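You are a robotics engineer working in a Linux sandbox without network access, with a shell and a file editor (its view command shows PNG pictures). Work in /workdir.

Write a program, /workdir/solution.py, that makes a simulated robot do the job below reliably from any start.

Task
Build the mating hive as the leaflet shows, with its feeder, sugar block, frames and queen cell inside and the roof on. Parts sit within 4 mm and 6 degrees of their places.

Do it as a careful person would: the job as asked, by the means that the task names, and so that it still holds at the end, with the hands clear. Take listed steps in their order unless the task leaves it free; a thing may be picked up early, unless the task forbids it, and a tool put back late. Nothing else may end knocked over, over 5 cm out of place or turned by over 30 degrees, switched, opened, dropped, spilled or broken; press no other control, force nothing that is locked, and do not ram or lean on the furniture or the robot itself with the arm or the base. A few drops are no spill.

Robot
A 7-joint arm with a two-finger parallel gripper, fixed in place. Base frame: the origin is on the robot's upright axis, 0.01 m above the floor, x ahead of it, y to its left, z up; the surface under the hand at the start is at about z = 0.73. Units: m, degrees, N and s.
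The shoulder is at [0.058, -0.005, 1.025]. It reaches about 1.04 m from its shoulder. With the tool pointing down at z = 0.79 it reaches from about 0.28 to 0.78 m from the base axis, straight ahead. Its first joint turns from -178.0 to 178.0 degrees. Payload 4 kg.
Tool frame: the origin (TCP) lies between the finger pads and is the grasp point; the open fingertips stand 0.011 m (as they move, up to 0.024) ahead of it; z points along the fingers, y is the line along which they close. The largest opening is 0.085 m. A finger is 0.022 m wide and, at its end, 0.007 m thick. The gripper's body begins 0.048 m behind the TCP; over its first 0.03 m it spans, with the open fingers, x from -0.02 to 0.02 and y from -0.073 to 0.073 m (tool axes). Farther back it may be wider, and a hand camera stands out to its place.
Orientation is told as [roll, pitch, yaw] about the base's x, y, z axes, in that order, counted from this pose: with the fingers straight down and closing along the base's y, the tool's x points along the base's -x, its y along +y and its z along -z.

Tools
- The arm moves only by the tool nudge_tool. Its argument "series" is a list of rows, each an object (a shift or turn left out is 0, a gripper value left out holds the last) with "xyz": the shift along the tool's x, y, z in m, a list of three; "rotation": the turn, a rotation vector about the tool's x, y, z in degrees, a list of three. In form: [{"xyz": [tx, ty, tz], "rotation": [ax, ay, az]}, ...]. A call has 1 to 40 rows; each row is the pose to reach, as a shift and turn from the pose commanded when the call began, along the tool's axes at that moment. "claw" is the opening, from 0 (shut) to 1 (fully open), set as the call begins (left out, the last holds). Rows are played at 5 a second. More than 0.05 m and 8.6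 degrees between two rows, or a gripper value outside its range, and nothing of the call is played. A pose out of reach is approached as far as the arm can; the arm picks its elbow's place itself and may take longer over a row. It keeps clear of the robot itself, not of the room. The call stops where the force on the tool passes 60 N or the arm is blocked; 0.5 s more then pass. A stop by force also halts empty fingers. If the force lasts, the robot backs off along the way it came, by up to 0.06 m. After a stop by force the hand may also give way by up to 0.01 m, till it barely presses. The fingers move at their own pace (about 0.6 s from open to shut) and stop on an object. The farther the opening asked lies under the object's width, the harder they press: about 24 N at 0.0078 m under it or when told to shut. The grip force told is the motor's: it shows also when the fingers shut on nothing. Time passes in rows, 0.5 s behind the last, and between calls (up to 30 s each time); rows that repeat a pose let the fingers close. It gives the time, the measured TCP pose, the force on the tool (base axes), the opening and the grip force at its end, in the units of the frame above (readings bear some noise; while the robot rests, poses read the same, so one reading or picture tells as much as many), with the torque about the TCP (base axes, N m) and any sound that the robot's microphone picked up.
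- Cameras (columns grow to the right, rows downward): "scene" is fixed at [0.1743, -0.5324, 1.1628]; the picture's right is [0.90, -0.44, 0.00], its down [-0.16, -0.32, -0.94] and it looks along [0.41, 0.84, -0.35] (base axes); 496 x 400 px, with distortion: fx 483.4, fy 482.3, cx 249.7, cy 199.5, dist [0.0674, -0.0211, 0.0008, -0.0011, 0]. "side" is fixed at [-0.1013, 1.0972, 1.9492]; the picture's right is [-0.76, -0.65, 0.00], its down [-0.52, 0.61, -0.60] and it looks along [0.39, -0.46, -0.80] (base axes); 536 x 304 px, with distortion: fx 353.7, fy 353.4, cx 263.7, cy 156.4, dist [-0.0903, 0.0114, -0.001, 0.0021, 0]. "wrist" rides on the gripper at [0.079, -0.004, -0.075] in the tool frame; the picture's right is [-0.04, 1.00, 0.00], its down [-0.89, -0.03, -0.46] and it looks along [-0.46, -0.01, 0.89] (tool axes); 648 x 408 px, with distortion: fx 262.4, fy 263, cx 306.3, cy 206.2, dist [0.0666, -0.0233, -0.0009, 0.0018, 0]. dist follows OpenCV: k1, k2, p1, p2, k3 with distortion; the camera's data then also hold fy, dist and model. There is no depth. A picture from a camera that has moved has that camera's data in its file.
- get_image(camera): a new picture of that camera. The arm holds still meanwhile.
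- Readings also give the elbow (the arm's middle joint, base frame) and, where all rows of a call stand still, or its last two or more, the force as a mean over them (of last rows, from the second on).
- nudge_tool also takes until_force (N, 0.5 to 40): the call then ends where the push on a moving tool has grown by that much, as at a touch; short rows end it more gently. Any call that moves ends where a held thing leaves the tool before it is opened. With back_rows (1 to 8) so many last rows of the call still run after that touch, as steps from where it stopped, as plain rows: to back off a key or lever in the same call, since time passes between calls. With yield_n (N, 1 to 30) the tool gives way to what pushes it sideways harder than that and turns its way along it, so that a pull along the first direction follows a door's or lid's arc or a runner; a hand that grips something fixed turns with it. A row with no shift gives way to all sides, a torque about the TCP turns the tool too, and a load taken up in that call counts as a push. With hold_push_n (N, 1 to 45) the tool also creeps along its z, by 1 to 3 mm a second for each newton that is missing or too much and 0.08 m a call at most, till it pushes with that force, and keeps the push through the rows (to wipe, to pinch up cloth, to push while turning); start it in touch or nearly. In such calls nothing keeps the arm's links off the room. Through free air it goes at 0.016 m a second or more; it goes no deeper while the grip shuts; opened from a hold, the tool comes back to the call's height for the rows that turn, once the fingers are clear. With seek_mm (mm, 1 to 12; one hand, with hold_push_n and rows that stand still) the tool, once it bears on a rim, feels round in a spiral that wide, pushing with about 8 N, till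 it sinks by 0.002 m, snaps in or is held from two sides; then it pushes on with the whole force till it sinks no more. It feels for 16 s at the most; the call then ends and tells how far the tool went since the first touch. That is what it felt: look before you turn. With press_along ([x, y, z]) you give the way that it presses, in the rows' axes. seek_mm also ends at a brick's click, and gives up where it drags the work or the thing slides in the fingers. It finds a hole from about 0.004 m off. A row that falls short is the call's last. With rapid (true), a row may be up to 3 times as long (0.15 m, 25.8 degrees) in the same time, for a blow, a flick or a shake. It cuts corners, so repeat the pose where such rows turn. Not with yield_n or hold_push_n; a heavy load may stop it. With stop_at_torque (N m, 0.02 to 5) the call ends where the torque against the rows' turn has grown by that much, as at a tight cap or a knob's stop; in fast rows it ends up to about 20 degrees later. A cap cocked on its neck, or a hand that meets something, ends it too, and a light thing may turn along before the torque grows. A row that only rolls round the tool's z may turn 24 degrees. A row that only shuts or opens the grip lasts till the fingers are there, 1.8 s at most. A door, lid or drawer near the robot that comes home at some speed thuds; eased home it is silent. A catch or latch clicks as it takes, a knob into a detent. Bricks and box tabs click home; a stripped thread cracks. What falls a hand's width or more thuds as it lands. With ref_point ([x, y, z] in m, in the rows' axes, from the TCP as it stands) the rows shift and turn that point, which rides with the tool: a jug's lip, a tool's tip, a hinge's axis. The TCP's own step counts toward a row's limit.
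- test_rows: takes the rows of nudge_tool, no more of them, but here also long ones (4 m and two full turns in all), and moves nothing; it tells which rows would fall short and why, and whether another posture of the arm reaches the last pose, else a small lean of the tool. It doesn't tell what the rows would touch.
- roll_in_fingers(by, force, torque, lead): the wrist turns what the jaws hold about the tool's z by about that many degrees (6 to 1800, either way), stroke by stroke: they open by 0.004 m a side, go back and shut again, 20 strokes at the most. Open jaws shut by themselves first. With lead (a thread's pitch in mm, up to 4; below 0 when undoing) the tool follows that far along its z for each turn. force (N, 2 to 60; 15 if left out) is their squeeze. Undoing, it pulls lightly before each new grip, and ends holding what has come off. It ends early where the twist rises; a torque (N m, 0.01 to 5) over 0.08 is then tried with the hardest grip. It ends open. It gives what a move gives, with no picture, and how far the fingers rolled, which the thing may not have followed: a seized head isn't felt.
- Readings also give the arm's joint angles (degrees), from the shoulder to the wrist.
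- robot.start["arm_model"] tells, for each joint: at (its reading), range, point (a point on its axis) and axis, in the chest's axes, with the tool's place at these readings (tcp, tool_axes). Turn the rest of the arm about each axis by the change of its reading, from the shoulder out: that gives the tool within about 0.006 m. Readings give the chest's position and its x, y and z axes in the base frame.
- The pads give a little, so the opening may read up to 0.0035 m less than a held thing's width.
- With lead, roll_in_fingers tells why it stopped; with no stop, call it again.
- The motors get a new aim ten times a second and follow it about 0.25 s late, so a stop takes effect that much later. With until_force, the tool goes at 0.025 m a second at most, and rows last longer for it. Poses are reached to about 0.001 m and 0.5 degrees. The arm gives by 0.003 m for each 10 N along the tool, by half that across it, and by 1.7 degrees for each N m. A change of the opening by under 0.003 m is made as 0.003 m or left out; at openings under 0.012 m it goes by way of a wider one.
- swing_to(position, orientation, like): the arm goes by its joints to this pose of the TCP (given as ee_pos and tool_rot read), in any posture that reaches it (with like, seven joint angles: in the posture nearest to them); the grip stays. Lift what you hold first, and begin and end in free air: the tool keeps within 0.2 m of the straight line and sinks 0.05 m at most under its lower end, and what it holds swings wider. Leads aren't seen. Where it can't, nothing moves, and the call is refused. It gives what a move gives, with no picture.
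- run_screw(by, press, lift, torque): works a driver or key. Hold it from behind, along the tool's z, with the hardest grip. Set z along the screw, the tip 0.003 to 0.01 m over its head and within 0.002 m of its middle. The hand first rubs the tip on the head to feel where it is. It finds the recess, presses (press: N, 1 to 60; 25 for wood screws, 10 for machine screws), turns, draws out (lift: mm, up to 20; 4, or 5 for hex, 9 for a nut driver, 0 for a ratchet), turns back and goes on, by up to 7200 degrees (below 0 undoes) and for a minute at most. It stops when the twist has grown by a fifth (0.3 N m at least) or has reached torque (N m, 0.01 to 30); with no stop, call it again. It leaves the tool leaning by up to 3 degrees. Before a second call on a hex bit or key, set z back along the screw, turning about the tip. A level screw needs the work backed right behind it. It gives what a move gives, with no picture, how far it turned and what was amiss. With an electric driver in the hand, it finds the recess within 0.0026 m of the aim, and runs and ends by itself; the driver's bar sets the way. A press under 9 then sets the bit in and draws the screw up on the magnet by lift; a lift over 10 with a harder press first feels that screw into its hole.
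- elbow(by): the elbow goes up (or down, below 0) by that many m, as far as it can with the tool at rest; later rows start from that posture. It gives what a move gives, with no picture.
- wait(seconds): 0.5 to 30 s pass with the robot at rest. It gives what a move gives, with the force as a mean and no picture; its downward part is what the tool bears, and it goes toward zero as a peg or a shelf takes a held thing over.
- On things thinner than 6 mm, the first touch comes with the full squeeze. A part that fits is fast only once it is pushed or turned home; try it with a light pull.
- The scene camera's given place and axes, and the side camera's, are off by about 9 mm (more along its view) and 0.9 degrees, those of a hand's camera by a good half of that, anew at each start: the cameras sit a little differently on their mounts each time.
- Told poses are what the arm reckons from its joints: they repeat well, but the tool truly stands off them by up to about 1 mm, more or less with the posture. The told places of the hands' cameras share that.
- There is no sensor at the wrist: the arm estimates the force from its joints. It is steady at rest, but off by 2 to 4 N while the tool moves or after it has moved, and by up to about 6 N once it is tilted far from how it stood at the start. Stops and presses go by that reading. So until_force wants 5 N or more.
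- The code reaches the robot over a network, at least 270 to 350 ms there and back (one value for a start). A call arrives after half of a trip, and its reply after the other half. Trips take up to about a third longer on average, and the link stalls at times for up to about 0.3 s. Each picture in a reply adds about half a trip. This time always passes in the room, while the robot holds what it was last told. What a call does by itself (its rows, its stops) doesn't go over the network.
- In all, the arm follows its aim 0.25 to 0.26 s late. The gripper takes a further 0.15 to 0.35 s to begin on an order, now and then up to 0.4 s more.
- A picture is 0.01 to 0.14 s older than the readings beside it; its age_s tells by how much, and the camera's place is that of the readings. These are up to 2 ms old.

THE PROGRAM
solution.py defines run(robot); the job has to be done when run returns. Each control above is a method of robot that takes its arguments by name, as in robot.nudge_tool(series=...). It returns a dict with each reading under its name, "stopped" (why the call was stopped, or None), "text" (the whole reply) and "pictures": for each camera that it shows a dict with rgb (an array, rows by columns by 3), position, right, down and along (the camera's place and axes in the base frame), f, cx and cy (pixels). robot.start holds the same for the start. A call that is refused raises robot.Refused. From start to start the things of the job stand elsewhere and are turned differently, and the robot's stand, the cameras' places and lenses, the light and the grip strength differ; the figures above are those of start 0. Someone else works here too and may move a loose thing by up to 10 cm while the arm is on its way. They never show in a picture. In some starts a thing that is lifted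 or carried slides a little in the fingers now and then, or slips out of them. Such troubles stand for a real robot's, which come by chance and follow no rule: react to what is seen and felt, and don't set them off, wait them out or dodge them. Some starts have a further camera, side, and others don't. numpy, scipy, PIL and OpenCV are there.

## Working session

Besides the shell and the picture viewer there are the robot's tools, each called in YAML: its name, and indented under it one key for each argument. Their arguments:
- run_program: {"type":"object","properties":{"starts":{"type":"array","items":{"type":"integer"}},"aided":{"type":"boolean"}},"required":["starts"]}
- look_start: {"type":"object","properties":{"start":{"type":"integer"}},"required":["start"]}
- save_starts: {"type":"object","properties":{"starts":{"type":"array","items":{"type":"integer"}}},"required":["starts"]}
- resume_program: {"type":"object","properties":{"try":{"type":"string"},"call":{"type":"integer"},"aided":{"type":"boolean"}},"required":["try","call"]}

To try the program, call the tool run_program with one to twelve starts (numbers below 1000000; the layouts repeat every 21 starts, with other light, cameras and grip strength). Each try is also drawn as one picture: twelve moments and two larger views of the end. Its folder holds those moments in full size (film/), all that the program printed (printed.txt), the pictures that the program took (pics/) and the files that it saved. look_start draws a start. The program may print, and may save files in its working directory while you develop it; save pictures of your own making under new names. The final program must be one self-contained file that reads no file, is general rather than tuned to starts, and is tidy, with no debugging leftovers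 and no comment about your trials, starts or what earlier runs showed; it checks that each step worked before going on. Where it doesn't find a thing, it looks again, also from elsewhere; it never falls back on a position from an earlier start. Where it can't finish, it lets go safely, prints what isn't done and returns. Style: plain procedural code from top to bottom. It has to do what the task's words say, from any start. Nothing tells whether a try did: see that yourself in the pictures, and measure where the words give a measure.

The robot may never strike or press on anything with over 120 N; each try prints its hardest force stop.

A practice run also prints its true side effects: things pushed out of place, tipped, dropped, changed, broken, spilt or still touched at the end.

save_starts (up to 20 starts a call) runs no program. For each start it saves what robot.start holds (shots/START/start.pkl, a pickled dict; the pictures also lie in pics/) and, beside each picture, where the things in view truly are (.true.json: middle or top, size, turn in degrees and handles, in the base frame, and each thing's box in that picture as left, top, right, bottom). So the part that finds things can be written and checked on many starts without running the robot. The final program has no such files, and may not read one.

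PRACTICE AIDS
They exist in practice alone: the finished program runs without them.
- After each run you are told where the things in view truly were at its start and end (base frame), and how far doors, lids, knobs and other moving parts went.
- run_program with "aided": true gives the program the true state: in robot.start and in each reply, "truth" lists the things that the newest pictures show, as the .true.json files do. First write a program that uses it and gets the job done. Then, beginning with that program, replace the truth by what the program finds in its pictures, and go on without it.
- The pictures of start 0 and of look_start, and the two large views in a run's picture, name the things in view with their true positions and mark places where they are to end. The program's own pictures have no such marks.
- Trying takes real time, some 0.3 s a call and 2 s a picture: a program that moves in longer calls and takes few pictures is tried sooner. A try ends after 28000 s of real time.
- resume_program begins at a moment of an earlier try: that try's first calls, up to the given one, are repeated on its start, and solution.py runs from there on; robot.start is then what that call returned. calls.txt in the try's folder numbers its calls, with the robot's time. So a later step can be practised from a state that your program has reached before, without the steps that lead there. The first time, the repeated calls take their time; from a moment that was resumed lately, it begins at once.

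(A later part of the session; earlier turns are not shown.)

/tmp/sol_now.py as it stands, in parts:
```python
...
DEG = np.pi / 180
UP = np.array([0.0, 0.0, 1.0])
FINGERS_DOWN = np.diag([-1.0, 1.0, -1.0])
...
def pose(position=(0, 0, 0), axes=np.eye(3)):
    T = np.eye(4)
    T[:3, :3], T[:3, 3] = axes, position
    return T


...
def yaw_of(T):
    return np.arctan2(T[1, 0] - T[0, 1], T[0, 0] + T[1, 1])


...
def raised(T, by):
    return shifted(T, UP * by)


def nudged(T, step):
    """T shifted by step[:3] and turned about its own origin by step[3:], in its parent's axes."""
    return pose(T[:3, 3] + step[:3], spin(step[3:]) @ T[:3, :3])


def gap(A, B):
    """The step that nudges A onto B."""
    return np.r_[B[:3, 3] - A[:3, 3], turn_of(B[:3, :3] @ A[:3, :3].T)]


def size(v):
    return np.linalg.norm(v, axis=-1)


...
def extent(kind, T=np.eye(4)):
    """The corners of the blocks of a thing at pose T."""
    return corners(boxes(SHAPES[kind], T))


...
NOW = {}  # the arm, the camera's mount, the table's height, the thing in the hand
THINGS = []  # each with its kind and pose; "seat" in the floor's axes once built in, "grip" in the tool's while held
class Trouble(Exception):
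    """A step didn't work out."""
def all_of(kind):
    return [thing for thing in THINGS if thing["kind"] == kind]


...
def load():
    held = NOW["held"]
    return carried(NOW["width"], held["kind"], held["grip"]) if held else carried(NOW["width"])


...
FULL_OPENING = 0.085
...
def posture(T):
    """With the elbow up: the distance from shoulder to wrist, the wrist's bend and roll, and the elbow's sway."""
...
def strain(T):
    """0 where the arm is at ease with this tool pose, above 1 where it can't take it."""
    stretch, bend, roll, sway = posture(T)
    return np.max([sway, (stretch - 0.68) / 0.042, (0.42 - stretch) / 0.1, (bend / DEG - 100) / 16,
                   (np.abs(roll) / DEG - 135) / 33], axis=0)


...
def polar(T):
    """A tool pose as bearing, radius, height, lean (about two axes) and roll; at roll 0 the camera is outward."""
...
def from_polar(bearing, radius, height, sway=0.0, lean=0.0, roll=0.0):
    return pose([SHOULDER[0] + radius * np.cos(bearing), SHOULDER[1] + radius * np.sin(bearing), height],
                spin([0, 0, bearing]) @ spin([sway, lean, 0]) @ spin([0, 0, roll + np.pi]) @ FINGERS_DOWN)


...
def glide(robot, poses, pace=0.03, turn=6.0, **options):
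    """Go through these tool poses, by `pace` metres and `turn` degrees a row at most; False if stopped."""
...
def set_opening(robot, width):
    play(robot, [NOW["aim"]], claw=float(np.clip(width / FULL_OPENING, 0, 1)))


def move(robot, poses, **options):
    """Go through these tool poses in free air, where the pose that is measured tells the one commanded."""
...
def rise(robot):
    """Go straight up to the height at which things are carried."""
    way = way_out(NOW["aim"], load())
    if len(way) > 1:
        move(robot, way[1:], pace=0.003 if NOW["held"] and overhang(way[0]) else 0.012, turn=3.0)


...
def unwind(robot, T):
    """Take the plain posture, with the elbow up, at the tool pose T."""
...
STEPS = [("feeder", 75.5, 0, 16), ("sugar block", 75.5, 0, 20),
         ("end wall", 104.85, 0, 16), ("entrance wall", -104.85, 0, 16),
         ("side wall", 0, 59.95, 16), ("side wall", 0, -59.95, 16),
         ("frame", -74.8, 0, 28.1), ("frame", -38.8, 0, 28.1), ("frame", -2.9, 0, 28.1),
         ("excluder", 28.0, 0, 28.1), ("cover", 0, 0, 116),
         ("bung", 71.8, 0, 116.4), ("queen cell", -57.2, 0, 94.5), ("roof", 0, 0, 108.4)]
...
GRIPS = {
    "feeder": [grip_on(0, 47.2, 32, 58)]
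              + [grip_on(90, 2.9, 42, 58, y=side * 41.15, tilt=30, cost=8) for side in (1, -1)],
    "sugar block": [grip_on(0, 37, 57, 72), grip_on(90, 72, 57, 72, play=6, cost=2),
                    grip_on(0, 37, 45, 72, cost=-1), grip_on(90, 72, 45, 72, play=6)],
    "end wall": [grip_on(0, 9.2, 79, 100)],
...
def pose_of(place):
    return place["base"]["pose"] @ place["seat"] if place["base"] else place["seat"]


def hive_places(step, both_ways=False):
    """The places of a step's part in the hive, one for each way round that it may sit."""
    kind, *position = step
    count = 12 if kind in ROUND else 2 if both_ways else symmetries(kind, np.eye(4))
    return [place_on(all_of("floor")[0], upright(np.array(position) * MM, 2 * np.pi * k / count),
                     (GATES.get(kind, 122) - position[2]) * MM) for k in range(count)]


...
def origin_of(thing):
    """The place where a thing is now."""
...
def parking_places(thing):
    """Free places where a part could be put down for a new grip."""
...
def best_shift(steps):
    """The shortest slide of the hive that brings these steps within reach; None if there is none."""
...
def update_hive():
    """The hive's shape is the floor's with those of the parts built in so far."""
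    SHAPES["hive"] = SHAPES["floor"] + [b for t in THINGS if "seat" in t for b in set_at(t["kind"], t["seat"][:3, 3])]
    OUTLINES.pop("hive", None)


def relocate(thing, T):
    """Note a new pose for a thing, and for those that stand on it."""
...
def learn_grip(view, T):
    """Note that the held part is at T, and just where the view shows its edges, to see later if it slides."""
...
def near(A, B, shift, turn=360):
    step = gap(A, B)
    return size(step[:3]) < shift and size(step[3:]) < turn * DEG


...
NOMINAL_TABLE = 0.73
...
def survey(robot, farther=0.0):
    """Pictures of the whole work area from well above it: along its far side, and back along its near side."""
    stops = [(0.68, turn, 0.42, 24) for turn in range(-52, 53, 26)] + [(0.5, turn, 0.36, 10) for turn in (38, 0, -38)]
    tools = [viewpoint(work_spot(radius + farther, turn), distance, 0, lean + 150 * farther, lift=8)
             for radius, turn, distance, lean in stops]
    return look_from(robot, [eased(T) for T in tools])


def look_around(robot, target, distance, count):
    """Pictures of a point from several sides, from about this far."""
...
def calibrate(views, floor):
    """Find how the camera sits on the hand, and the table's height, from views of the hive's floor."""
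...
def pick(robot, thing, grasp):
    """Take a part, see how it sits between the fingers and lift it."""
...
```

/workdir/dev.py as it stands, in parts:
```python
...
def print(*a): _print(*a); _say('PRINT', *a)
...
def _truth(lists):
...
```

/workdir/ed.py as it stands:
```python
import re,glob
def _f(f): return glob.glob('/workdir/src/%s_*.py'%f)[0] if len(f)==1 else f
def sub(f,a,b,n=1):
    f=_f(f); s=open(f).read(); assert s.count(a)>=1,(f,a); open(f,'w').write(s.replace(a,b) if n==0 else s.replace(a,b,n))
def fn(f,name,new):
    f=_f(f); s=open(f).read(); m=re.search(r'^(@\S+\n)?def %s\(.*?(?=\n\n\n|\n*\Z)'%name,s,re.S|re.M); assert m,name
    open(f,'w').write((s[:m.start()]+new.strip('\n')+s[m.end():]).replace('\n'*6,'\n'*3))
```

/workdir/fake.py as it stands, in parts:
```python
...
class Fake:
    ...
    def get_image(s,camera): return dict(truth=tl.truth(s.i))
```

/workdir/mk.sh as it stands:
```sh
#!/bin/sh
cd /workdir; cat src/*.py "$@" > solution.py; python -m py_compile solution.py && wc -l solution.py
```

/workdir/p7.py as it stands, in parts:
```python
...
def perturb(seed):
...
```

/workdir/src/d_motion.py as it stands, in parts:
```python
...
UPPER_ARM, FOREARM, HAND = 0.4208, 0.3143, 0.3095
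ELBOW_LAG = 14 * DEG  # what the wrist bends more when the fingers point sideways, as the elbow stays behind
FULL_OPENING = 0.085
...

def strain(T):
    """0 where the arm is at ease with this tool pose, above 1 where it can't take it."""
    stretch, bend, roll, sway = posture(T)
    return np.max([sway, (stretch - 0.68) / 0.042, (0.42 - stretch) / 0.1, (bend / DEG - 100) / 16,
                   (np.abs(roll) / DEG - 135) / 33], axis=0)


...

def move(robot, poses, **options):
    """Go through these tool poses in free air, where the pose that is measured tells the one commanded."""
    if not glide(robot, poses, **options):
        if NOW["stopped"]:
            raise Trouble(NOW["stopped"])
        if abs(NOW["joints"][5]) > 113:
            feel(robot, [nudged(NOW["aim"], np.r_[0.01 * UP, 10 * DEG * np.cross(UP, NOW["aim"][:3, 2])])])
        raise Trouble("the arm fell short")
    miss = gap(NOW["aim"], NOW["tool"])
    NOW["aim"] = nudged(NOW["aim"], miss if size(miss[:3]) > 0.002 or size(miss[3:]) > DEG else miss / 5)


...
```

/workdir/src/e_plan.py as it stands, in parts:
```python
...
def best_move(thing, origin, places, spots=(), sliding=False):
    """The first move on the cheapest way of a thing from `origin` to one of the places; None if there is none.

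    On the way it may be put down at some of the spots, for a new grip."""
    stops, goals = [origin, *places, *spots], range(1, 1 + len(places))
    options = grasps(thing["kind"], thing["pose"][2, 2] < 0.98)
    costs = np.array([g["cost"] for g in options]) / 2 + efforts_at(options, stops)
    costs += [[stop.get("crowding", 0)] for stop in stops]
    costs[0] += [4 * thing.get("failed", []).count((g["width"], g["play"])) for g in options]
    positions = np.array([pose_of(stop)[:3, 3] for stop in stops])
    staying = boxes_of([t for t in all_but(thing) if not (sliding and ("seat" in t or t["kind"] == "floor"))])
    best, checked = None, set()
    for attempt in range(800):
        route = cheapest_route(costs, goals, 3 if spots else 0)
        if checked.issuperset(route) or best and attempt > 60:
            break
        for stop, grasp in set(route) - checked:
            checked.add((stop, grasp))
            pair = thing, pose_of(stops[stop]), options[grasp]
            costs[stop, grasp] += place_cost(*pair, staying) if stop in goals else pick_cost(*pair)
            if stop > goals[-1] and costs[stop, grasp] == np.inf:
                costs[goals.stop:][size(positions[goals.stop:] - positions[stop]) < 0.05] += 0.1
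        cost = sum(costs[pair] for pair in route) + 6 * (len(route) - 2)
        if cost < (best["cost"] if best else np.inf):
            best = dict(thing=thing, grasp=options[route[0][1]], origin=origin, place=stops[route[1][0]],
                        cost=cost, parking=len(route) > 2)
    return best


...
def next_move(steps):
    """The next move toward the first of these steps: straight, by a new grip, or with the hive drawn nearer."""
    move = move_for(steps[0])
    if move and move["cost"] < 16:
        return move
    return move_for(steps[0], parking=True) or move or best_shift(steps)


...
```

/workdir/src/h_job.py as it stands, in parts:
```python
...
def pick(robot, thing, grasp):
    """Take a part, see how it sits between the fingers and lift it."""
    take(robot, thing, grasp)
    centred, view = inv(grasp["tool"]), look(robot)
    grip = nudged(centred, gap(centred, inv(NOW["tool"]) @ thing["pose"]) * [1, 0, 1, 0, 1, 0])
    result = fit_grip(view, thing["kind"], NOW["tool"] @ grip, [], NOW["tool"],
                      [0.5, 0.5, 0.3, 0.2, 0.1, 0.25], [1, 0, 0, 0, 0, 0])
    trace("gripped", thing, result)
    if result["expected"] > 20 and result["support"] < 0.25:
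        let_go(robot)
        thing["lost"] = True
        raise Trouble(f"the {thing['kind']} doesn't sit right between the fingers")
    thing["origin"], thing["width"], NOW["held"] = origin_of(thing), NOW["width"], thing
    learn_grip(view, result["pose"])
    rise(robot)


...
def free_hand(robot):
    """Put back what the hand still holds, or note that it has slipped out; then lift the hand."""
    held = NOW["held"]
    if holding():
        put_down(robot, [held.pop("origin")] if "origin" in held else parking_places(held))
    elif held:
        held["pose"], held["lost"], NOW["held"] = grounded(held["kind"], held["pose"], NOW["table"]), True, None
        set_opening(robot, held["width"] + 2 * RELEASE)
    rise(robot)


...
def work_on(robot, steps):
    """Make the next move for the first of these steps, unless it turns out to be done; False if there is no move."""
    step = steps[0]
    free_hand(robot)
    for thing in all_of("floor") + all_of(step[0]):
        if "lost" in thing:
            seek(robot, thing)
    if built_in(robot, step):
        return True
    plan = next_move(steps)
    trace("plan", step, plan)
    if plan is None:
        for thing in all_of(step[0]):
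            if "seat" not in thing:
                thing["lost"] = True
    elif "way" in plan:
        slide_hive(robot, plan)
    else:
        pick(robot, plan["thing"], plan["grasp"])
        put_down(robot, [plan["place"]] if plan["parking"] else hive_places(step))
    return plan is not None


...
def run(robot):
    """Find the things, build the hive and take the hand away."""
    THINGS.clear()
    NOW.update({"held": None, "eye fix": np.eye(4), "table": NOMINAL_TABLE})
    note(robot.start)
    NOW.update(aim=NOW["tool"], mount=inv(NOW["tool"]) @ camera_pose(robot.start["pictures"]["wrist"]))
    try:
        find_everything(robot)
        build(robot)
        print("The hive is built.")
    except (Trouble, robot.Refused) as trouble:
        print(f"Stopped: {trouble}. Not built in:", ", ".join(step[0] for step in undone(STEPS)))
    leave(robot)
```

```bash
cd /workdir && wc -l ex*.py q*.py t*.py fake.py; cat /tmp/p7a.txt | grep -c . ; grep XXX /tmp/p7a.txt | cut -c1-200; grep -c PSLIDE /tmp/p7a.txt; cat src/f_look.py
```

```text
   45 ex1.py
   28 ex2.py
   25 ex3.py
   20 ex4.py
   43 ex_lib.py
   10 q1.py
   14 q2.py
   20 q3.py
   12 q4.py
   14 q5.py
   24 q6.py
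   19 q7.py
    9 t.py
   10 t1.py
   14 t2.py
   35 tl.py
   13 fake.py
  355 total
74
5 5 hive 0.78 roof 0.99 suga XXX | cove 17/5 Pt 1/10 50s
47 5 hive 0.78 roof 0.98 suga XXX | cove 16/5 Pt 1/10 87s
8


# ---------------------------------------------------------------- keeping track of the things

RESTING = spread(0.01, 0.001, 0.15, 4)
SEATED = spread(0.003, 0.0007, 0.3, 2)
ROUGH = spread(0.01, 0.008, 1, 3)
FREE = spread(0.01, 0.01, 8, 8)


def model_of(thing):
    """The shape by which a thing is recognised, and the things that it stands for."""
    if thing["kind"] == "floor":
        return "hive", [thing] + [t for t in THINGS if "seat" in t]
    return thing["kind"], [thing]


def update_hive():
    """The hive's shape is the floor's with those of the parts built in so far."""
    SHAPES["hive"] = SHAPES["floor"] + [b for t in THINGS if "seat" in t for b in set_at(t["kind"], t["seat"][:3, 3])]
    OUTLINES.pop("hive", None)


def relocate(thing, T):
    """Note a new pose for a thing, and for those that stand on it."""
    riders = [t for t in all_but(thing, NOW["held"]) if "seat" in t and thing["kind"] == "floor"
              or t["kind"] in GRIPS and origin_of(t)["base"] is thing]
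    for rider in riders:
        rider["pose"] = T @ inv(thing["pose"]) @ rider["pose"]
    thing["pose"] = T


def measure(views, thing, T, within, doubt):
    name, group = model_of(thing)
    return fit(views, name, T, all_but(*group), level_spans(name, within), doubt)


def measure_freely(views, thing, T):
    """Fit a thing that may stand higher or lower than at T, or lean."""
    name, group = model_of(thing)
    for spans in (np.diag([0, 0, 0.012, 12 * DEG, 12 * DEG, 0])[2:5], np.eye(6)[:3] * 0.008, level_spans(name, 0.003)):
        result = fit(views, name, T, all_but(*group), spans, FREE)
        T = result["pose"]
    return result


def both_ways(thing, T):
    """T, and T turned end for end if the thing looks nearly the same that way."""
    return [T] + [T @ upright((0, 0, 0), np.pi)] * (thing["kind"] in ("side wall", "cover"))


def merit(result):
    """How well a fit bears out that the thing is there."""
    return result["support"] * (0.4 + 0.6 * result["paint"]) * result["expected"] / (result["expected"] + 8)


def evidence(result):
    """Like the merit, but more in favour of a fit that accounts for many edges."""
    return merit(result) * result["expected"] ** 0.25


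def convincing(result):
    return result["expected"] > 5 and result["support"] > 0.45 and result["support"] + 0.3 * result["paint"] > 0.65


def fit_grip(view, name, T, others, fingers, sure, spans):
    """Fit the held part; `sure` and `spans` (mm, degrees) tell how it may shift and turn in the axes of `fingers`."""
    axes, units = fingers[:3, :3], np.repeat([MM, DEG], 3)
    lever = np.block([[axes, np.cross(axes.T, T[:3, 3] - fingers[:3, 3]).T], [np.zeros((3, 3)), axes]])
    steps = np.diag(spans * units)[np.argsort(spans)[3:]]
    return fit([view], name, T, others, steps @ lever.T, lever @ np.diag((sure * units) ** 2) @ lever.T)


def learn_grip(view, T):
    """Note that the held part is at T, and just where the view shows its edges, to see later if it slides."""
    held = NOW["held"]
    s = sight(view, held["kind"], T, [])
    miss, rates = misses(s, s["pixels"]), dot(s["rates"].swapaxes(1, 2), s["normal"][:, None])[:, :3]
    edges = {name: values[s["index"]] for name, values in outline(held["kind"]).items()}
    edges["point"] = edges["point"] + (miss / dot(rates, rates))[:, None] * rates @ T[:3, :3]
    found, across = np.abs(miss) < 2.5, np.abs(s["normal"][:, 1]) > 0.8
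    copies = found * np.where(across, np.clip(found.sum() // (2 * (found & across).sum() + 1), 1, 6), 1)
    SHAPES["held"] = SHAPES[held["kind"]]
    OUTLINES["held"] = {name: np.repeat(values, copies, axis=0) for name, values in edges.items()}
    held["pose"], held["grip"] = T, inv(tool_of(view)) @ T
    held["first grip"], held["touched"] = held["grip"], False
    held["plumb"] = pose(axes=spin([0, np.arctan2(*-tool_of(view)[2, [0, 2]]), 0]))


def measure_grip(view):
    """See how the held part sits between the fingers: as before, slid down, or turned between the pads."""
    held, tool = NOW["held"], tool_of(view)
    T, plumb, twist = tool @ held["first grip"], tool @ held["plumb"], held["width"] / 0.025
    changes = [(0.0, [0.3, 0.5, 0.3, 0.2, 0.1, 0.25], [0, 0, 0, 0, 0, 0]),
               (4 * MM, [0.4, 0.5, 2.5, 0.2, 0.2, 0.25], [0, 0, 7, 0, 0, 0]),
               (2 * MM, [0.8, 0.5, 4, twist, 4, 0.5], [0, 0, 10, 2 * twist, 16, 0])]
    results = [fit_grip(view, "held", shifted(T, down * plumb[:3, 2]), all_but(held), plumb, *rest)
               for down, *rest in changes]
    best = np.argmax(np.array([r["sharp"] for r in results]) - [0, 0.07, 0.13 if held["touched"] else 0.22])
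    held["grip"] = inv(tool) @ results[best]["pose"]
    held["pose"] = NOW["tool"] @ held["grip"]
    trace("grip", results, best)
    if best:
        held["first grip"] = held["grip"]


def look(robot):
    NOW["view"] = make_view(robot.get_image(camera="wrist")["pictures"]["wrist"], NOW["width"])
    if NOW["held"]:
        measure_grip(NOW["view"])
    return NOW["view"]


def blur_from(T, thing):
    """How unsure a thing's position would be after a look from the tool pose T."""
    name, group = model_of(thing)
    s = sight(dict(NOW["view"], told=T @ NOW["mount"], width=NOW["width"]), name, thing["pose"], all_but(*group))
    rates = dot(s["rates"].swapaxes(1, 2), s["normal"][:, None])
    doubt = np.linalg.inv(rates.T @ (rates * 0.1 * s["weight"][:, None]) + np.linalg.inv(spread(0.01, 0.001, 0.2, 3)))
    return np.sqrt(doubt[0, 0] + doubt[1, 1] + doubt[5, 5] * 0.01 * (name not in ROUND))


def lookouts(thing, T):
    """Tool poses near T from which the camera sees a thing well, the best first."""
    rows, obstacles = load(), boxes_of(all_but(NOW["held"]))
    offsets = [np.zeros(3)] + [spin([0, 0, k * np.pi / 4]) @ [far, 0, up] for k in range(8)
                               for far, up in ((0.06, 0.0), (0.13, 0.03), (0.22, 0.05))]
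    options = [(eased(shifted(T, offset)), size(offset)) for offset in offsets]
    options = [(blur_from(P, thing) * (1 + 4 * far), P) for P, far in options if strain(P) < 1
               and depth_under(P, rows) < 0.012 and room_along([P], rows, obstacles) > 0.015]
    return [P for _, P in sorted(options, key=lambda option: option[0])]


def near(A, B, shift, turn=360):
    step = gap(A, B)
    return size(step[:3]) < shift and size(step[3:]) < turn * DEG


def confirm(robot, thing, T):
    """Look at a thing from near the tool pose T, and seek it if it isn't there; False if it had moved."""
    before, shown = thing["pose"], False
    for lookout in lookouts(thing, T)[:2]:
        travel(robot, lookout)
        views = [look(robot)]
        results = [measure(views, thing, guess, 0.008, RESTING) for guess in both_ways(thing, before)]
        if merit(results[0]) < 0.7 and thing["kind"] != "floor":
            results += sweep(views, thing, [before], 0.12, RESTING)
        result = max(results, key=lambda r: merit(r) + 0.03 * (r is results[0]))
        trace("confirm", thing, result)
        shown = shown or result["expected"] > 40
        if convincing(result):
            relocate(thing, result["pose"])
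            break
    else:
        if shown or not NOW["held"]:
            seek(robot, thing)
    return near(before, thing["pose"], 0.012, 360 if symmetries(thing["kind"], thing["pose"]) > 2 else 10)


def track(view, thing):
    """Correct a thing's pose a little by a close view; False if the view shows that it isn't there."""
    result = measure([view], thing, thing["pose"], 0.002, spread(0.0015, 0.0007, 0.12, 0.8))
    trace("track", thing, result)
    if convincing(result):
        relocate(thing, result["pose"])
    return result["expected"] < 30 or result["support"] > 0.3


def guide_offset(view, kind):
    """How far the parts that take up this kind of part stand off their own places."""
    offsets = [np.zeros(3)]
    for guide in all_of(GUIDES.get(kind)):
        result = measure([view], guide, guide["pose"], 0.001, spread(0.0006, 0.0003, 0.05, 0.3))
        trace("guide", guide, result)
        if convincing(result):
            offsets.append(gap(guide["pose"], result["pose"])[:3] * [1, 1, 0])
    return np.mean(offsets[1:] or offsets, axis=0)
```

```bash
cd /workdir && python - <<'E'
from ed import *
sub('e','''or move or best_shift(steps)
''','''or move or best_shift(steps) or best_shift(steps[:1])
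''')
E
cat > mid.py <<'E'

def find_everything(robot):
    """test harness: the state of a resumed try, from the truth"""
    r=robot.get_image(camera="scene"); scene=r["pictures"]["scene"]
    middle = scene["position"] + np.array(scene["along"]) * (0.8 - scene["position"][2]) / scene["along"][2]
    NOW["bearing"] = polar(pose(middle))[0]; update_hive()
    move(robot, [raised(NOW["aim"], 0.05)]); unwind(robot, from_polar(NOW["bearing"] - 52 * DEG, 0.5, 1.1)); set_opening(robot, FULL_OPENING)
    views = survey(robot, 0.0)
    THINGS[:] = [dict(kind=t['kind'], pose=t['pose'], **({'lost': True} if t['t']['tilt'] > 3 and t['kind'] in GRIPS else {})) for t in _truth(robot.truths)]
    fl = all_of('floor')[0]; NOW['table'] = fl['pose'][2, 3]
    for step in STEPS:
        for part in all_of(step[0]):
            place = min(hive_places(step), key=lambda p: size(gap(part["pose"], pose_of(p))))
            if "seat" not in part and near(part["pose"], pose_of(place), 0.009): part.update(step=step, seat=place["seat"], pose=pose_of(place))
    update_hive()
    closer = look_around(robot, fl["pose"][:3, 3] + 0.06 * UP, 0.27, 5); old = fl['pose']
    print('cal', calibrate(views + closer, fl)); new, fl['pose'] = fl['pose'], old; relocate(fl, new)
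    print([(t['kind'], 'seat' in t, 'lost' in t) for t in THINGS if 'seat' not in t])
    footprints = np.concatenate([extent(t["kind"], t["pose"]) for t in THINGS if t["kind"] != "leaflet"])
    NOW["table edges"] = ConvexHull(footprints[:, :2]).equations
    del STEPS[LAST:]
LAST = 10
E
./mk.sh dev.py mid.py; (nohup sh -c 'python p7.py 5 6; python p7.py 47 48' > /tmp/p7b.txt 2>&1 &)
```

```text
2046 solution.py
```

resume_program:
  try: "027_start153"
  call: 317
  aided: true

```text
start 153: the program ran to its end; ended at 1600 s after 356 calls; force stops 0; side effects: none; picture: runs/034_start153/film.png
truly, at the start (base frame, m): hive floor middle [0.409, 0.405, 0.804], turned -25.0 degrees; notched hive wall middle [0.198, 0.643, 0.801], turned 145.0 degrees; notched hive wall middle [0.224, 0.68, 0.801], turned 145.0 degrees; entrance wall middle [0.053, 0.609, 0.801], turned -35.0 degrees; end wall middle [0.119, 0.564, 0.801], turned -35.0 degrees; comb frame middle [0.086, 0.586, 0.795], turned 145.0 degrees; comb frame middle [0.152, 0.541, 0.795], turned 145.0 degrees; comb frame middle [0.218, 0.495, 0.795], turned 145.0 degrees; queen excluder middle [0.185, 0.518, 0.795], turned 145.0 degrees; hive feeder middle [0.46, 0.522, 0.772], turned 66.0 degrees; sugar block middle [0.234, 0.307, 0.779], turned 127.0 degrees; inner cover middle [0.597, 0.108, 0.754], turned -32.0 degrees; queen cell middle [0.636, 0.487, 0.764], turned -89.0 degrees; feed hole bung middle [0.382, 0.204, 0.781], turned -139.0 degrees; hive roof middle [0.822, 0.279, 0.775], turned 70.0 degrees; hive parts stand middle [0.164, 0.593, 0.758], turned -35.0 degrees
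truly, at the end (base frame, m): hive floor middle [0.41, 0.405, 0.804], turned -26.0 degrees; notched hive wall middle [0.45, 0.452, 0.809], turned -26.0 degrees; notched hive wall middle [0.399, 0.344, 0.809], turned -25.0 degrees; entrance wall middle [0.329, 0.443, 0.809], turned -26.0 degrees; end wall middle [0.519, 0.353, 0.809], turned -26.0 degrees; comb frame middle [0.356, 0.43, 0.815], turned 155.0 degrees; comb frame middle [0.163, 0.531, 0.794], turned 146.0 degrees; comb frame middle [0.389, 0.414, 0.815], turned 154.0 degrees; queen excluder middle [0.19, 0.516, 0.794], turned 146.0 degrees; sugar block middle [0.492, 0.365, 0.799], turned 154.0 degrees; inner cover middle [0.597, 0.108, 0.754], turned -32.0 degrees; queen cell middle [0.636, 0.487, 0.764], turned -89.0 degrees; feed hole bung middle [0.382, 0.204, 0.781], turned -139.0 degrees; hive roof middle [0.822, 0.279, 0.775], turned 70.0 degrees; hive parts stand middle [0.165, 0.594, 0.758], turned -34.0 degrees; plug block middle [0.37, 0.217, 0.76], turned -47.0 degrees
cal True
[('leaflet', False, False), ('stand', False, False), ('floor', False, False), ('frame', False, True), ('excluder', False, True), ('cover', False, False), ('queen cell', False, False), ('bung', False, False), ('roof', False, False), ('plug block', False, False)]
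frame: the fingers didn't get hold of the frame; trying again
frame: the arm fell short; trying again
frame: the arm fell short; trying again
frame: the arm fell short; trying again
frame: the arm fell short; trying again
frame: the arm fell short; trying again
frame: the arm fell short; trying again
frame: the arm fell short; trying again
frame: the arm fell short; trying again
Stopped: found no way to build in the frame. Not built in: frame, excluder
real 1794 cpu 1180 pictures 105 sim 1600
```

```bash
cd /workdir && grep -v -E ' (grip|track|guide) ' runs/034_start153/trace.txt | cut -c1-200 | head -70; cat /tmp/p7b.txt | cut -c1-220
```

```text
  33  791.5 CAL 45 71 76 71 0 71 68 65 75 85 67 67 73 discord 0.8 [  1.4   5.5 -10.9   0.2  -0.2   0.3] z 0.7427
  33  791.5 PRINT cal True
  33  791.5 PRINT [('leaflet', False, False), ('stand', False, False), ('floor', False, False), ('frame', False, True), ('excluder', False, True), ('cover', False, False), ('queen cell', False, False)
  40  825.9  guesses frame 0.41L 0.40 0.39L 0.38 0.38L
  40  825.9 SOUGHT frame 0.46/316/0.82 [ 19.0 112.3  -0.3  -0.2  -0.0 -89.7] tilt 0  true [(array([ 173.8, -215.5,   21.5]), 0), (array([ -19.2, -112.5,    0.5]), 20), (array([ 206.8, -231.5,   21.5])
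  40  825.9 PLAN ('frame', -2.9, 0, 28.1) cost 1.1 width 18.2 tilt 0  q [109.1  45.5  24.4  53.7   6.2  88.5 -90.1]
  43  853.9   confirm frame 0.83/83/1.00 [ 4.5 -1.0 -0.3 -0.0  0.0  0.1] pic 18
  48  864.1  closed 10.5 of 18.2 F [ 0.6  1.3 -0.4]
  50  867.9 PRINT frame: the fingers didn't get hold of the frame; trying again
  59  886.8  guesses frame 0.55L 0.54 0.50 0.47L 0.46L
  59  886.8 SOUGHT frame 0.66/260/0.74 [ -11.0 -122.3   -1.3    0.1    0.1   89.9] tilt 0  true [(array([181.5, -96.2,  23.1]), 0), (array([-11.5,   6.8,   2.1]), 20), (array([ 214.5, -112.2,   23.1])
  59  886.8 PLAN ('frame', -2.9, 0, 28.1) None q [105.1  51.2  22.3  42.0   7.9  85.1 -90.6]
  66  931.2  guesses frame 0.72L 0.72L 0.47L 0.46 0.43
  66  931.2 SOUGHT frame 0.85/254/0.79 [-24.9  16.7   5.2  12.2  17.3   0.1] tilt 21 L true [(array([189.2, -98.5,  20.4]), 0), (array([-3.8,  4.5, -0.6]), 20), (array([ 222.2, -114.5,   20.4]), 0)] p
  66  931.2 PLAN ('frame', -2.9, 0, 28.1) cost 64.2 width 9.7 tilt 90 PARK q [ 35.8  15.3  -9.3 117.8 -46.9  47.1 144.0]
  69  960.0   confirm frame 0.85/172/0.66 [-1.9  0.4  0.2  0.1  0.2 -0.2] pic 26
  75  978.4  closed 9.5 of 9.7 F [1.0 0.0 1.4]
  76  978.4   gripped frame 0.76/242/0.91 [-0.4 -0.0  0.0  0.1  0.3 -0.0] pic 28
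  78  985.1 !! nudge_tool None ["out of reach, approached as far as the arm can: row 6 (row 6: the arm would meet the robot's body; short by 0.009 m and 1.0 degrees)"]
  79  987.0 PRINT frame: the arm fell short; trying again
  82  990.4   confirm stand 0.79/308/0.26 [ 0.6 -0.2 -0.3  0.0  0.0  0.3] pic 29
  85  999.6  aim [ 0.1 -1.0 -0.2  0.0 -0.0 -0.1] arm [ 0.2  0.4 -0.0 -0.1  0.3  0.1] F [1.5 0.6 1.5]
  88 1005.7  lowered, left 8.8 free [ 2.7  0.2  8.3  0.0 -0.1  0.1] arm [-0.4  0.3  0.2 -0.0  0.3  0.2] F [-0.2 -0.4  1.8]
  90 1009.0  lowered, left 0.5 free [-0.3 -0.1  0.0 -0.4  0.1  0.2] arm [ 1.1  0.8  2.1 -0.2  0.0  0.2] F [-0.2 -2.2  6.7]
  92 1014.8 PLAN ('frame', -2.9, 0, 28.1) cost 63.7 width 9.7 tilt 90 PARK q [107.7  50.4 -20.0 102.2  74.8  98.5 -82.4]
  95 1017.9   confirm frame 0.81/198/0.68 [ 0.7  3.2 -0.1 -0.1  0.1 -0.5] pic 33
 101 1036.7  closed 9.5 of 9.7 F [ 1.2 -1.1  1.3]
 102 1036.7   gripped frame 0.80/242/0.91 [-0.5 -0.1 -0.3  0.1  0.2  0.0] pic 35
 104 1043.1 !! nudge_tool None ["out of reach, approached as far as the arm can: row 5 (row 5: the arm would meet the robot's body; short by 0.009 m and 2.0 degrees)"]
 105 1044.9 PRINT frame: the arm fell short; trying again
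 108 1048.4   confirm stand 0.82/306/0.20 [ 0.5 -0.8 -0.3  0.1 -0.0  0.1] pic 36
 111 1057.6  aim [-0.1 -1.1 -0.2  0.0 -0.0  0.1] arm [-0.1 -0.7 -0.0 -0.1  0.4  0.2] F [ 2.3 -1.3  1.6]
 114 1063.8  lowered, left 9.7 free [ 2.6 -0.1  9.0 -0.0  0.3  0.2] arm [-0.0 -0.4  0.2 -0.1  0.5  0.1] F [ 2.7 -0.3  2.0]
 116 1067.0  lowered, left 0.2 free [-0.5 -0.4 -0.3 -0.2  0.4  0.3] arm [ 1.2 -0.3  1.4 -0.1  0.3  0.1] F [ 0.5 -1.1  4.8]
 118 1072.7 PLAN ('frame', -2.9, 0, 28.1) cost 63.3 width 9.7 tilt 90 PARK q [107.5  50.6 -21.0 101.9  74.4  99.4 -82.0]
 121 1075.9   confirm frame 0.88/199/0.75 [-0.2  0.7  0.0 -0.0  0.1 -0.1] pic 40
 127 1093.8  closed 9.5 of 9.7 F [0.8 0.8 1.8]
 128 1093.8   gripped frame 0.74/242/0.93 [-0.6 -0.4  0.2  0.1  0.5 -0.1] pic 42
 130 1100.2 !! nudge_tool None ["out of reach, approached as far as the arm can: row 4 (row 4: the arm would meet the robot's body; short by 0.008 m and 2.0 degrees)"]
 131 1102.1 PRINT frame: the arm fell short; trying again
 134 1105.2   confirm stand 0.82/302/0.15 [ 0.1 -1.2  0.3  0.1 -0.0  0.1] pic 43
 137 1114.1  aim [-0.1 -1.4  0.3  0.1 -0.1  0.0] arm [ 0.1 -0.2  0.4 -0.1  0.0  0.3] F [ 0.9 -1.3  2.5]
 139 1120.4 met False [0.0 0.0 1.9] [ 0.1 -2.1  2.3]
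 140 1120.4  lowered, left 14.0 STOP [ 5.9  2.1 11.8 -0.9  0.1 -0.2] arm [ 1.3  2.0 -0.5 -0.1 -0.0 -0.0] F [ 0.1 -2.1  2.3]
 144 1127.8   confirm stand 0.81/308/0.19 [ 0.2 -1.9  0.5  0.1 -0.0 -0.0] pic 46
 148 1138.0  aim [ 0.2 -1.2 -0.6 -0.1 -0.0 -0.1] arm [-0.1 -0.3 -0.2 -0.2 -0.1  0.0] F [ 0.6 -1.8  1.7]
 151 1144.1  lowered, left 11.3 free [ 3.6 -1.5  9.9 -0.7 -0.1  0.1] arm [-0.3 -0.3  0.0 -0.1 -0.1  0.1] F [0.3 0.8 2.8]
 153 1147.3  lowered, left 0.6 free [ 0.4 -0.4  0.1 -0.4 -0.2 -0.2] arm [ 0.9 -0.0  1.4 -0.3  0.1 -0.0] F [ 0.7 -2.3  6.0]
 155 1153.1 PLAN ('frame', -2.9, 0, 28.1) cost 64.1 width 9.7 tilt 90 PARK q [107.0  50.5 -21.3 101.8  74.4  99.4 -82.6]
 158 1156.3   confirm frame 0.81/199/0.54 [-0.2 -0.0  0.4  0.1  0.0 -0.1] pic 50
 164 1174.8  closed 9.5 of 9.7 F [-0.4 -0.1  1.4]
 165 1174.8   gripped frame 0.76/242/0.93 [-0.2 -0.3  0.2  0.1  0.2 -0.0] pic 52
 167 1181.4 !! nudge_tool None ["out of reach, approached as far as the arm can: row 6 (row 6: the arm would meet the robot's body; short by 0.019 m and 2.0 degrees)"]
 168 1183.2 PRINT frame: the arm fell short; trying again
 170 1185.5   confirm stand 0.84/301/0.12 [ 0.2 -1.2 -0.2  0.0  0.0 -0.0] pic 53
 173 1194.8  aim [ 0.2 -1.2  0.3  0.0 -0.1 -0.1] arm [-0.1  0.2 -0.8 -0.1  0.3 -0.1] F [ 1.5 -0.8  2.4]
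 176 1200.7  lowered, left 13.7 free [ 5.8  0.4 11.6 -0.8 -0.5  0.0] arm [ 0.6  2.0  1.4 -0.4  0.2 -0.3] F [ 0.5 -4.0  5.6]
 180 1208.1   confirm stand 0.85/294/0.18 [ 0.2 -0.7 -0.1  0.1  0.0  0.0] pic 56
 183 1217.4  aim [ 0.3 -0.5  0.2  0.0 -0.0 -0.0] arm [ 0.1  0.1 -0.0  0.0  0.1  0.2] F [ 1.5 -0.5  2.7]
 185 1223.4 met False [0.0 0.0 2.9] [ 0.8 -1.4  1.3]
 186 1223.4  lowered, left 12.7 STOP [ 5.5 -0.5 11.3  0.3 -0.3  0.2] arm [-0.0  0.1  0.0  0.1  0.1  0.2] F [ 0.8 -1.4  1.3]
 188 1227.1  lowered, left 1.3 free [ 0.2 -1.1  0.4 -0.8 -0.0  0.2] arm [ 1.1  0.4  1.4 -0.1 -0.2  0.3] F [ 1.5 -2.2  6.6]
 190 1232.6 PLAN ('frame', -2.9, 0, 28.1) cost 63.9 width 9.7 tilt 90 PARK q [106.9  50.7 -21.7 102.2  74.7  99.7 -81.2]
 193 1235.9   confirm frame 0.79/194/0.50 [ 0.4 -0.4  0.1  0.0  0.1 -0.1] pic 60
 199 1254.5  closed 9.5 of 9.7 F [ 1.8 -1.5  2.5]
 200 1254.5   gripped frame 0.76/242/0.91 [-0.5 -0.3  0.2  0.1  0.3 -0.0] pic 62
 202 1260.8 !! nudge_tool None ["out of reach, approached as far as the arm can: row 4 (row 4: the arm would meet the robot's body; short by 0.006 m and 1.0 degrees)"]
 203 1262.7 PRINT frame: the arm fell short; trying again
 206 1265.8   confirm stand 0.79/308/0.35 [-0.1 -0.9  0.4  0.1 -0.0  0.0] pic 63
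 209 1274.7  aim [ 0.2 -1.1 -0.1 -0.0 -0.0  0.0] arm [ 0.2 -0.8  0.3 -0.2 -0.3  0.2] F [ 2.4 -1.2  3.0]
5 5 hive 0.78 roof 0.99 suga XXX | cove 17/5 Pt 1/10 86s
47 5 hive 0.78 roof 0.98 suga XXX | cove 16/5 Pt 1/10 174s
```

```bash
cd /workdir && cat > /tmp/a.py <<'E'
exec(open('vt.py').read())
L=pickle.load(open('runs/034_start153/log.pkl','rb'))
for i in list(range(70,92))+[104,130,167]:
    n,kw,r,x=L[i]
    if n=='get_image': continue
    T=pose(r['ee_pos'],Rotation.from_euler('xyz',r['tool_rot'],degrees=True).as_matrix()@FINGERS_DOWN)
    s,b,ro,w=posture(T); print(i,n,len(kw.get('series',[])),np.round(r['ee_pos'],3),r['tool_rot'],r['joint angles'],'model %.3f %.0f %.0f strain %.2f'%(s,b/DEG,ro/DEG,strain(T)))
E
python /tmp/a.py; cat > /tmp/b.py <<'E'
import sys; sys.argv=['',0,0]
exec(open('p7.py').read())
fl=perturb(5)
for t in THINGS: print(t['kind'],t['pose'][:2,3],np.degrees(yaw_of(t['pose'])).round())
E
python /tmp/b.py
```

```text
70 nudge_tool 2 [0.06 0.46 0.95] [74.8, 14.6, -81.8] [109.0, 54.4, -29.3, 96.6, 72.8, 108.6, -83.5] model 0.491 103 -76 strain 0.17
71 nudge_tool 16 [0.06 0.46 0.89] [74.9, 14.6, -81.8] [108.9, 62.2, -29.3, 96.0, 74.7, 107.4, -89.8] model 0.495 100 -82 strain 0.00
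73 nudge_tool 20 [0.06 0.46 0.85] [74.9, 14.6, -81.7] [108.3, 67.7, -30.5, 94.8, 76.8, 107.6, -93.4] model 0.500 98 -85 strain 0.00
74 nudge_tool 20 [0.11 0.47 0.84] [74.9, 14.6, -81.8] [107.2, 65.9, -20.5, 98.7, 78.2, 97.2, -92.9] model 0.483 94 -88 strain 0.00
75 nudge_tool 1 [0.11 0.47 0.84] [74.9, 14.6, -81.8] [107.2, 65.9, -20.5, 98.7, 78.2, 97.2, -93.0] model 0.483 94 -88 strain 0.00
77 nudge_tool 15 [0.11 0.47 0.98] [74.8, 14.6, -81.8] [105.6, 47.5, -23.2, 100.9, 74.7, 101.5, -78.0] model 0.472 101 -73 strain 0.03
78 nudge_tool 7 [0.01 0.57 1.01] [73.9, 1.9, -80.2] [109.4, 60.8, -33.0, 64.6, 84.8, 116.9, -44.4] model 0.621 113 -40 strain 0.79
79 nudge_tool 5 [0.01 0.57 1.02] [64.1, 1.9, -80.6] [109.0, 54.5, -29.5, 64.0, 75.2, 109.7, -40.8] model 0.623 108 -35 strain 0.51
80 nudge_tool 1 [0.01 0.57 1.02] [64.2, 1.9, -80.6] [109.0, 54.5, -29.5, 63.9, 75.2, 109.8, -40.6] model 0.623 108 -35 strain 0.52
81 nudge_tool 7 [0.11 0.47 0.98] [74.3, 14.6, -81.9] [109.2, 45.9, -17.3, 101.2, 72.5, 97.4, -76.7] model 0.471 100 -73 strain 0.01
83 nudge_tool 1 [0.11 0.47 0.98] [74.8, 15.0, -81.9] [109.4, 46.1, -17.1, 101.6, 72.6, 97.5, -77.6] model 0.470 100 -74 strain 0.03
84 nudge_tool 29 [0.11 0.47 0.87] [74.8, 15.1, -81.4] [109.6, 60.2, -16.9, 101.1, 75.7, 94.5, -90.4] model 0.472 95 -86 strain 0.00
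86 nudge_tool 7 [0.11 0.47 0.86] [74.7, 15.1, -81.4] [109.6, 61.4, -16.7, 100.7, 76.0, 94.1, -91.0] model 0.474 95 -87 strain 0.00
87 nudge_tool 11 [0.12 0.47 0.85] [74.7, 15.1, -81.4] [108.5, 63.9, -18.4, 100.0, 77.3, 95.2, -92.7] model 0.477 94 -89 strain 0.00
89 nudge_tool 8 [0.11 0.47 0.84] [75.0, 15.3, -81.3] [108.8, 65.3, -18.0, 99.4, 77.5, 95.1, -93.6] model 0.479 94 -90 strain 0.00
91 nudge_tool 1 [0.11 0.47 0.84] [75.1, 15.3, -81.3] [108.8, 65.3, -17.9, 99.4, 77.6, 95.1, -93.6] model 0.480 94 -90 strain 0.00
104 nudge_tool 5 [0.05 0.52 0.98] [84.4, 1.3, -79.9] [109.3, 61.1, -26.5, 81.2, 82.5, 116.9, -58.3] model 0.559 113 -54 strain 0.83
130 nudge_tool 5 [0.06 0.52 0.98] [84.8, 2.3, -79.8] [109.5, 60.3, -25.2, 82.9, 81.7, 115.9, -60.1] model 0.552 113 -56 strain 0.82
167 nudge_tool 7 [0.02 0.56 1.01] [75.6, 2.4, -79.6] [109.4, 59.5, -30.4, 68.9, 83.6, 115.3, -47.2] model 0.606 112 -42 strain 0.74
floor [0.78 0.01] 90.0
side wall [0.78 0.38] 110.0
side wall [0.82 0.39] 110.0
entrance wall [0.64 0.43] 110.0
end wall [0.67 0.36] 110.0
frame [0.65 0.39] 110.0
frame [0.68 0.32] 110.0
frame [0.71 0.24] 110.0
excluder [0.69 0.28] 110.0
feeder [ 0.64 -0.12] -173.0
sugar block [0.94 0.19] -121.0
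cover [ 0.7  -0.31] -95.0
queen cell [0.66 0.15] -137.0
bung [0.63 0.09] -71.0
roof [ 0.92 -0.35] -98.0
plug block [0.61 0.09] 8.0
stand [0.72 0.36] -70.0
leaflet [1.11 0.04] -86.0
```

```bash
cd /workdir && cat > /tmp/a.py <<'E'
import glob,pickle,numpy as np
np.set_printoptions(precision=2,suppress=True,linewidth=170)
seen={}
for d in sorted(glob.glob('runs/02[0-9]_start*'))+['runs/034_start153']:
    try: L=pickle.load(open(d+'/log.pkl','rb'))
    except Exception: continue
    st=int(d.split('start')[1])
    J=np.array([l[2]['joint angles'] for l in L if 'joint angles' in l[2]])
    sc=L[0][2]['pictures'].get('scene',{}).get('position')
    seen[(st%21,d[5:8]=='034')]=(d[5:],J[0,0],J[:,0].min(),J[:,0].max(),np.sort(J[:,0])[[3,10,-10,-3]],np.abs(J[5:,2]).max(),sc and np.array(sc),sum('body' in l[2]['text'] for l in L))
for k in sorted(seen): print(k[0],*seen[k])
E
python /tmp/a.py
```

```text
Traceback (most recent call last):
  File "/tmp/a.py", line 10, in <module>
    seen[(st%21,d[5:8]=='034')]=(d[5:],J[0,0],J[:,0].min(),J[:,0].max(),np.sort(J[:,0])[[3,10,-10,-3]],np.abs(J[5:,2]).max(),sc and np.array(sc),sum('body' in l[2]['text'] for l in L))
                                                                                                                             ^^^^^^^^^^^^^^^^^^^
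ValueError: The truth value of an array with more than one element is ambiguous. Use a.any() or a.all()
```

```bash
cd /workdir && sed -i 's/sc and np.array(sc)/sc/; s/    sc=L/    if len(J)<30: continue\n    sc=L/' /tmp/a.py && python /tmp/a.py
```

```text
0 026_start147 62.2 -27.7 85.9 [-7.9  0.6 79.2 83.5] 64.0 [ 0.17 -0.54  1.1 ] 0
1 026_start148 48.1 -71.9 93.2 [-50.5 -40.5  44.4  68. ] 69.1 [0.46 0.9  1.23] 0
2 026_start149 -19.5 -80.9 41.4 [-62.9 -51.5  28.3  31.1] 69.1 [0.03 0.62 1.23] 0
3 026_start150 52.6 -75.6 52.6 [-53.9 -46.   40.6  44.5] 65.3 [-0.16  0.64  1.26] 0
4 026_start151 52.0 -87.4 53.1 [-63.9 -35.5  47.6  51.3] 71.2 [-0.21 -1.05  1.31] 0
5 028_start152 37.1 -57.6 50.0 [-43.8 -35.   40.1  48.8] 69.1 [-0.1  -1.11  1.24] 0
6 028_start153 80.2 -39.9 95.2 [-25.8  -6.1  91.6  94.7] 76.1 [ 0.75 -0.85  1.43] 0
6 034_start153 109.6 -19.4 111.8 [  4.6  29.1 110.  110.3] 53.0 None 8
7 020_start91 45.0 -107.9 71.8 [-72.9 -56.1  36.3  45. ] 66.9 [0.47 0.81 1.31] 0
8 020_start92 -31.9 -76.5 56.5 [-41.1 -34.9  51.3  56. ] 78.5 [-0.19  1.09  1.44] 0
10 028_start157 -19.6 -74.8 53.9 [-69.3 -52.   37.4  45.8] 61.7 [-0.2  -0.76  1.17] 0
11 025_start137 24.7 -63.1 82.3 [-51.4 -41.5  64.1  74.3] 59.5 [-0.12 -1.06  1.37] 0
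14 025_start98 124.6 -116.5 127.6 [-85.1 -65.2  37.   58.5] 66.5 [-0.16 -0.89  1.27] 0
15 025_start141 -30.1 -66.1 44.2 [-48.4 -43.6  30.1  32.5] 73.0 [-0.66 -1.16  1.29] 0
16 026_start142 -28.7 -83.9 44.6 [-55.6 -51.6  29.1  38.1] 62.2 [0.14 0.67 1.27] 0
17 026_start143 -16.3 -101.6 49.1 [-91.7 -74.1  17.7  25.8] 65.1 [0.07 0.98 1.3 ] 0
18 026_start144 50.4 -84.4 75.5 [-50.  -23.9  57.1  67. ] 65.1 [ 0.01 -1.1   1.33] 0
19 026_start145 38.3 -68.7 52.0 [-48.7 -40.3  33.4  43.3] 67.7 [-0.1  -0.61  1.32] 0
20 026_start146 -14.8 -97.7 58.0 [-93.  -70.6  47.5  48.9] 66.4 [-0.18  0.85  1.39] 0
```

```bash
cd /workdir && python - <<'E'
from ed import *
fn('d','move','''def move(robot, poses, **options):
    """Go through these tool poses in free air, where the pose that is measured tells the one commanded."""
    if not glide(robot, poses, **options):
        if abs(NOW["joints"][5]) > 113:  # the wrist bends no further: keep farther from such poses
            NOW["wrist margin"] = max(NOW["wrist margin"], 117 * DEG - posture(NOW["tool"])[1]) + 4 * DEG
        raise Trouble(NOW["stopped"] or "the arm fell short")
    miss = gap(NOW["aim"], NOW["tool"])
    NOW["aim"] = nudged(NOW["aim"], miss if size(miss[:3]) > 0.002 or size(miss[3:]) > DEG else miss / 5)
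''')
fn('d','strain','''def strain(T):
    """0 where the arm is at ease with this tool pose, above 1 where it can't take it."""
    stretch, bend, roll, sway = posture(T)
    return np.max([sway, (stretch - 0.68) / 0.042, (0.42 - stretch) / 0.1,
                   ((bend + NOW["wrist margin"]) / DEG - 100) / 16, (np.abs(roll) / DEG - 135) / 33], axis=0)
''')
sub('d','ELBOW_LAG = 14','ELBOW_LAG = 16')
sub('h','''NOW.update({"held": None, "eye fix": np.eye(4), "table": NOMINAL_TABLE})''','''NOW.update({"held": None, "eye fix": np.eye(4), "table": NOMINAL_TABLE, "wrist margin": 0.0})''')
sub('h','''    """Take a part, see how it sits between the fingers and lift it."""''','''    """Take a part and see how it sits between the fingers."""''')
sub('h','''    thing["origin"], thing["width"], NOW["held"] = origin_of(thing), NOW["width"], thing
    learn_grip(view, result["pose"])
    rise(robot)
''','''    thing["retreats"], thing["width"], NOW["held"] = [origin_of(thing)], NOW["width"], thing
    learn_grip(view, result["pose"])
''')
sub('h','''[held.pop("origin")] if "origin" in held else parking_places(held))''','''[held["retreats"].pop()] if held["retreats"] else parking_places(held))''')
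sub('h','''        pick(robot, plan["thing"], plan["grasp"])
''','''        pick(robot, plan["thing"], plan["grasp"])
        if plan["parking"]:
            plan["thing"]["retreats"].append(plan["place"])
''')
sub('e','''grasp=options[route[0][1]], origin=origin, place=stops[route[1][0]],
                        cost=cost, parking=len(route) > 2)''','''grasp=options[route[0][1]], place=stops[route[1][0]], cost=cost,
                        parking=len(route) > 2)''')
E
grep -n '"origin"' src/*.py; grep -q 'wrist margin' vt.py || sed -i "4i NOW['wrist margin']=0.0" vt.py
python - <<'E'
s=open('/workdir/mid.py').read()
s=s.replace("    del STEPS[LAST:]","    for t in THINGS:\n        if 'lost' in t and t['kind']=='excluder': del t['lost']\n    del STEPS[LAST:]")
open('/workdir/mid.py','w').write(s)
E
./mk.sh dev.py mid.py; python - <<'E'
import pickle
L=pickle.load(open('/workdir/runs/034_start153/log.pkl','rb'))
for l in L[:30]:
    for t in l[2].get('truth') or []:
        if t['name']=='queen excluder': e=t
print(e)
E
```

```text
2047 solution.py
{'name': 'queen excluder', 'centre': [0.188, 0.516, 0.795], 'size': [0.012, 0.129, 0.088], 'yaw': 145.0, 'tilt': 5, 'foot_top_z': [0.75, 0.839]}
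```

resume_program:
  try: "027_start153"
  call: 317
  aided: true

```text
start 153: the program ran to its end; ended at 1023 s after 91 calls; force stops 0; side effects: none; picture: runs/035_start153/film.png
truly, at the start (base frame, m): hive floor middle [0.409, 0.405, 0.804], turned -25.0 degrees; notched hive wall middle [0.198, 0.643, 0.801], turned 145.0 degrees; notched hive wall middle [0.224, 0.68, 0.801], turned 145.0 degrees; entrance wall middle [0.053, 0.609, 0.801], turned -35.0 degrees; end wall middle [0.119, 0.564, 0.801], turned -35.0 degrees; comb frame middle [0.086, 0.586, 0.795], turned 145.0 degrees; comb frame middle [0.152, 0.541, 0.795], turned 145.0 degrees; comb frame middle [0.218, 0.495, 0.795], turned 145.0 degrees; queen excluder middle [0.185, 0.518, 0.795], turned 145.0 degrees; hive feeder middle [0.46, 0.522, 0.772], turned 66.0 degrees; sugar block middle [0.234, 0.307, 0.779], turned 127.0 degrees; inner cover middle [0.597, 0.108, 0.754], turned -32.0 degrees; queen cell middle [0.636, 0.487, 0.764], turned -89.0 degrees; feed hole bung middle [0.382, 0.204, 0.781], turned -139.0 degrees; hive roof middle [0.822, 0.279, 0.775], turned 70.0 degrees; hive parts stand middle [0.164, 0.593, 0.758], turned -35.0 degrees
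truly, at the end (base frame, m): hive floor middle [0.41, 0.405, 0.804], turned -26.0 degrees; notched hive wall middle [0.45, 0.452, 0.809], turned -26.0 degrees; notched hive wall middle [0.399, 0.344, 0.809], turned -25.0 degrees; entrance wall middle [0.329, 0.443, 0.809], turned -26.0 degrees; end wall middle [0.519, 0.353, 0.809], turned -26.0 degrees; comb frame middle [0.356, 0.43, 0.815], turned 155.0 degrees; comb frame middle [0.162, 0.531, 0.794], turned 145.0 degrees; comb frame middle [0.389, 0.414, 0.815], turned 154.0 degrees; queen excluder middle [0.188, 0.516, 0.795], turned 145.0 degrees; sugar block middle [0.492, 0.365, 0.799], turned 154.0 degrees; inner cover middle [0.597, 0.108, 0.754], turned -32.0 degrees; queen cell middle [0.636, 0.487, 0.764], turned -89.0 degrees; feed hole bung middle [0.382, 0.204, 0.781], turned -139.0 degrees; hive roof middle [0.822, 0.279, 0.775], turned 70.0 degrees; hive parts stand middle [0.164, 0.593, 0.758], turned -35.0 degrees
cal True
[('leaflet', False, False), ('stand', False, False), ('floor', False, False), ('frame', False, True), ('excluder', False, True), ('cover', False, False), ('queen cell', False, False), ('bung', False, False), ('roof', False, False), ('plug block', False, False)]
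frame: the fingers didn't get hold of the frame; trying again
frame: the arm fell short; trying again
frame: the frame can't be placed with this grip; trying again
Stopped: found no way to build in the frame. Not built in: frame, excluder
real 1724 cpu 1538 pictures 32 sim 1023
```

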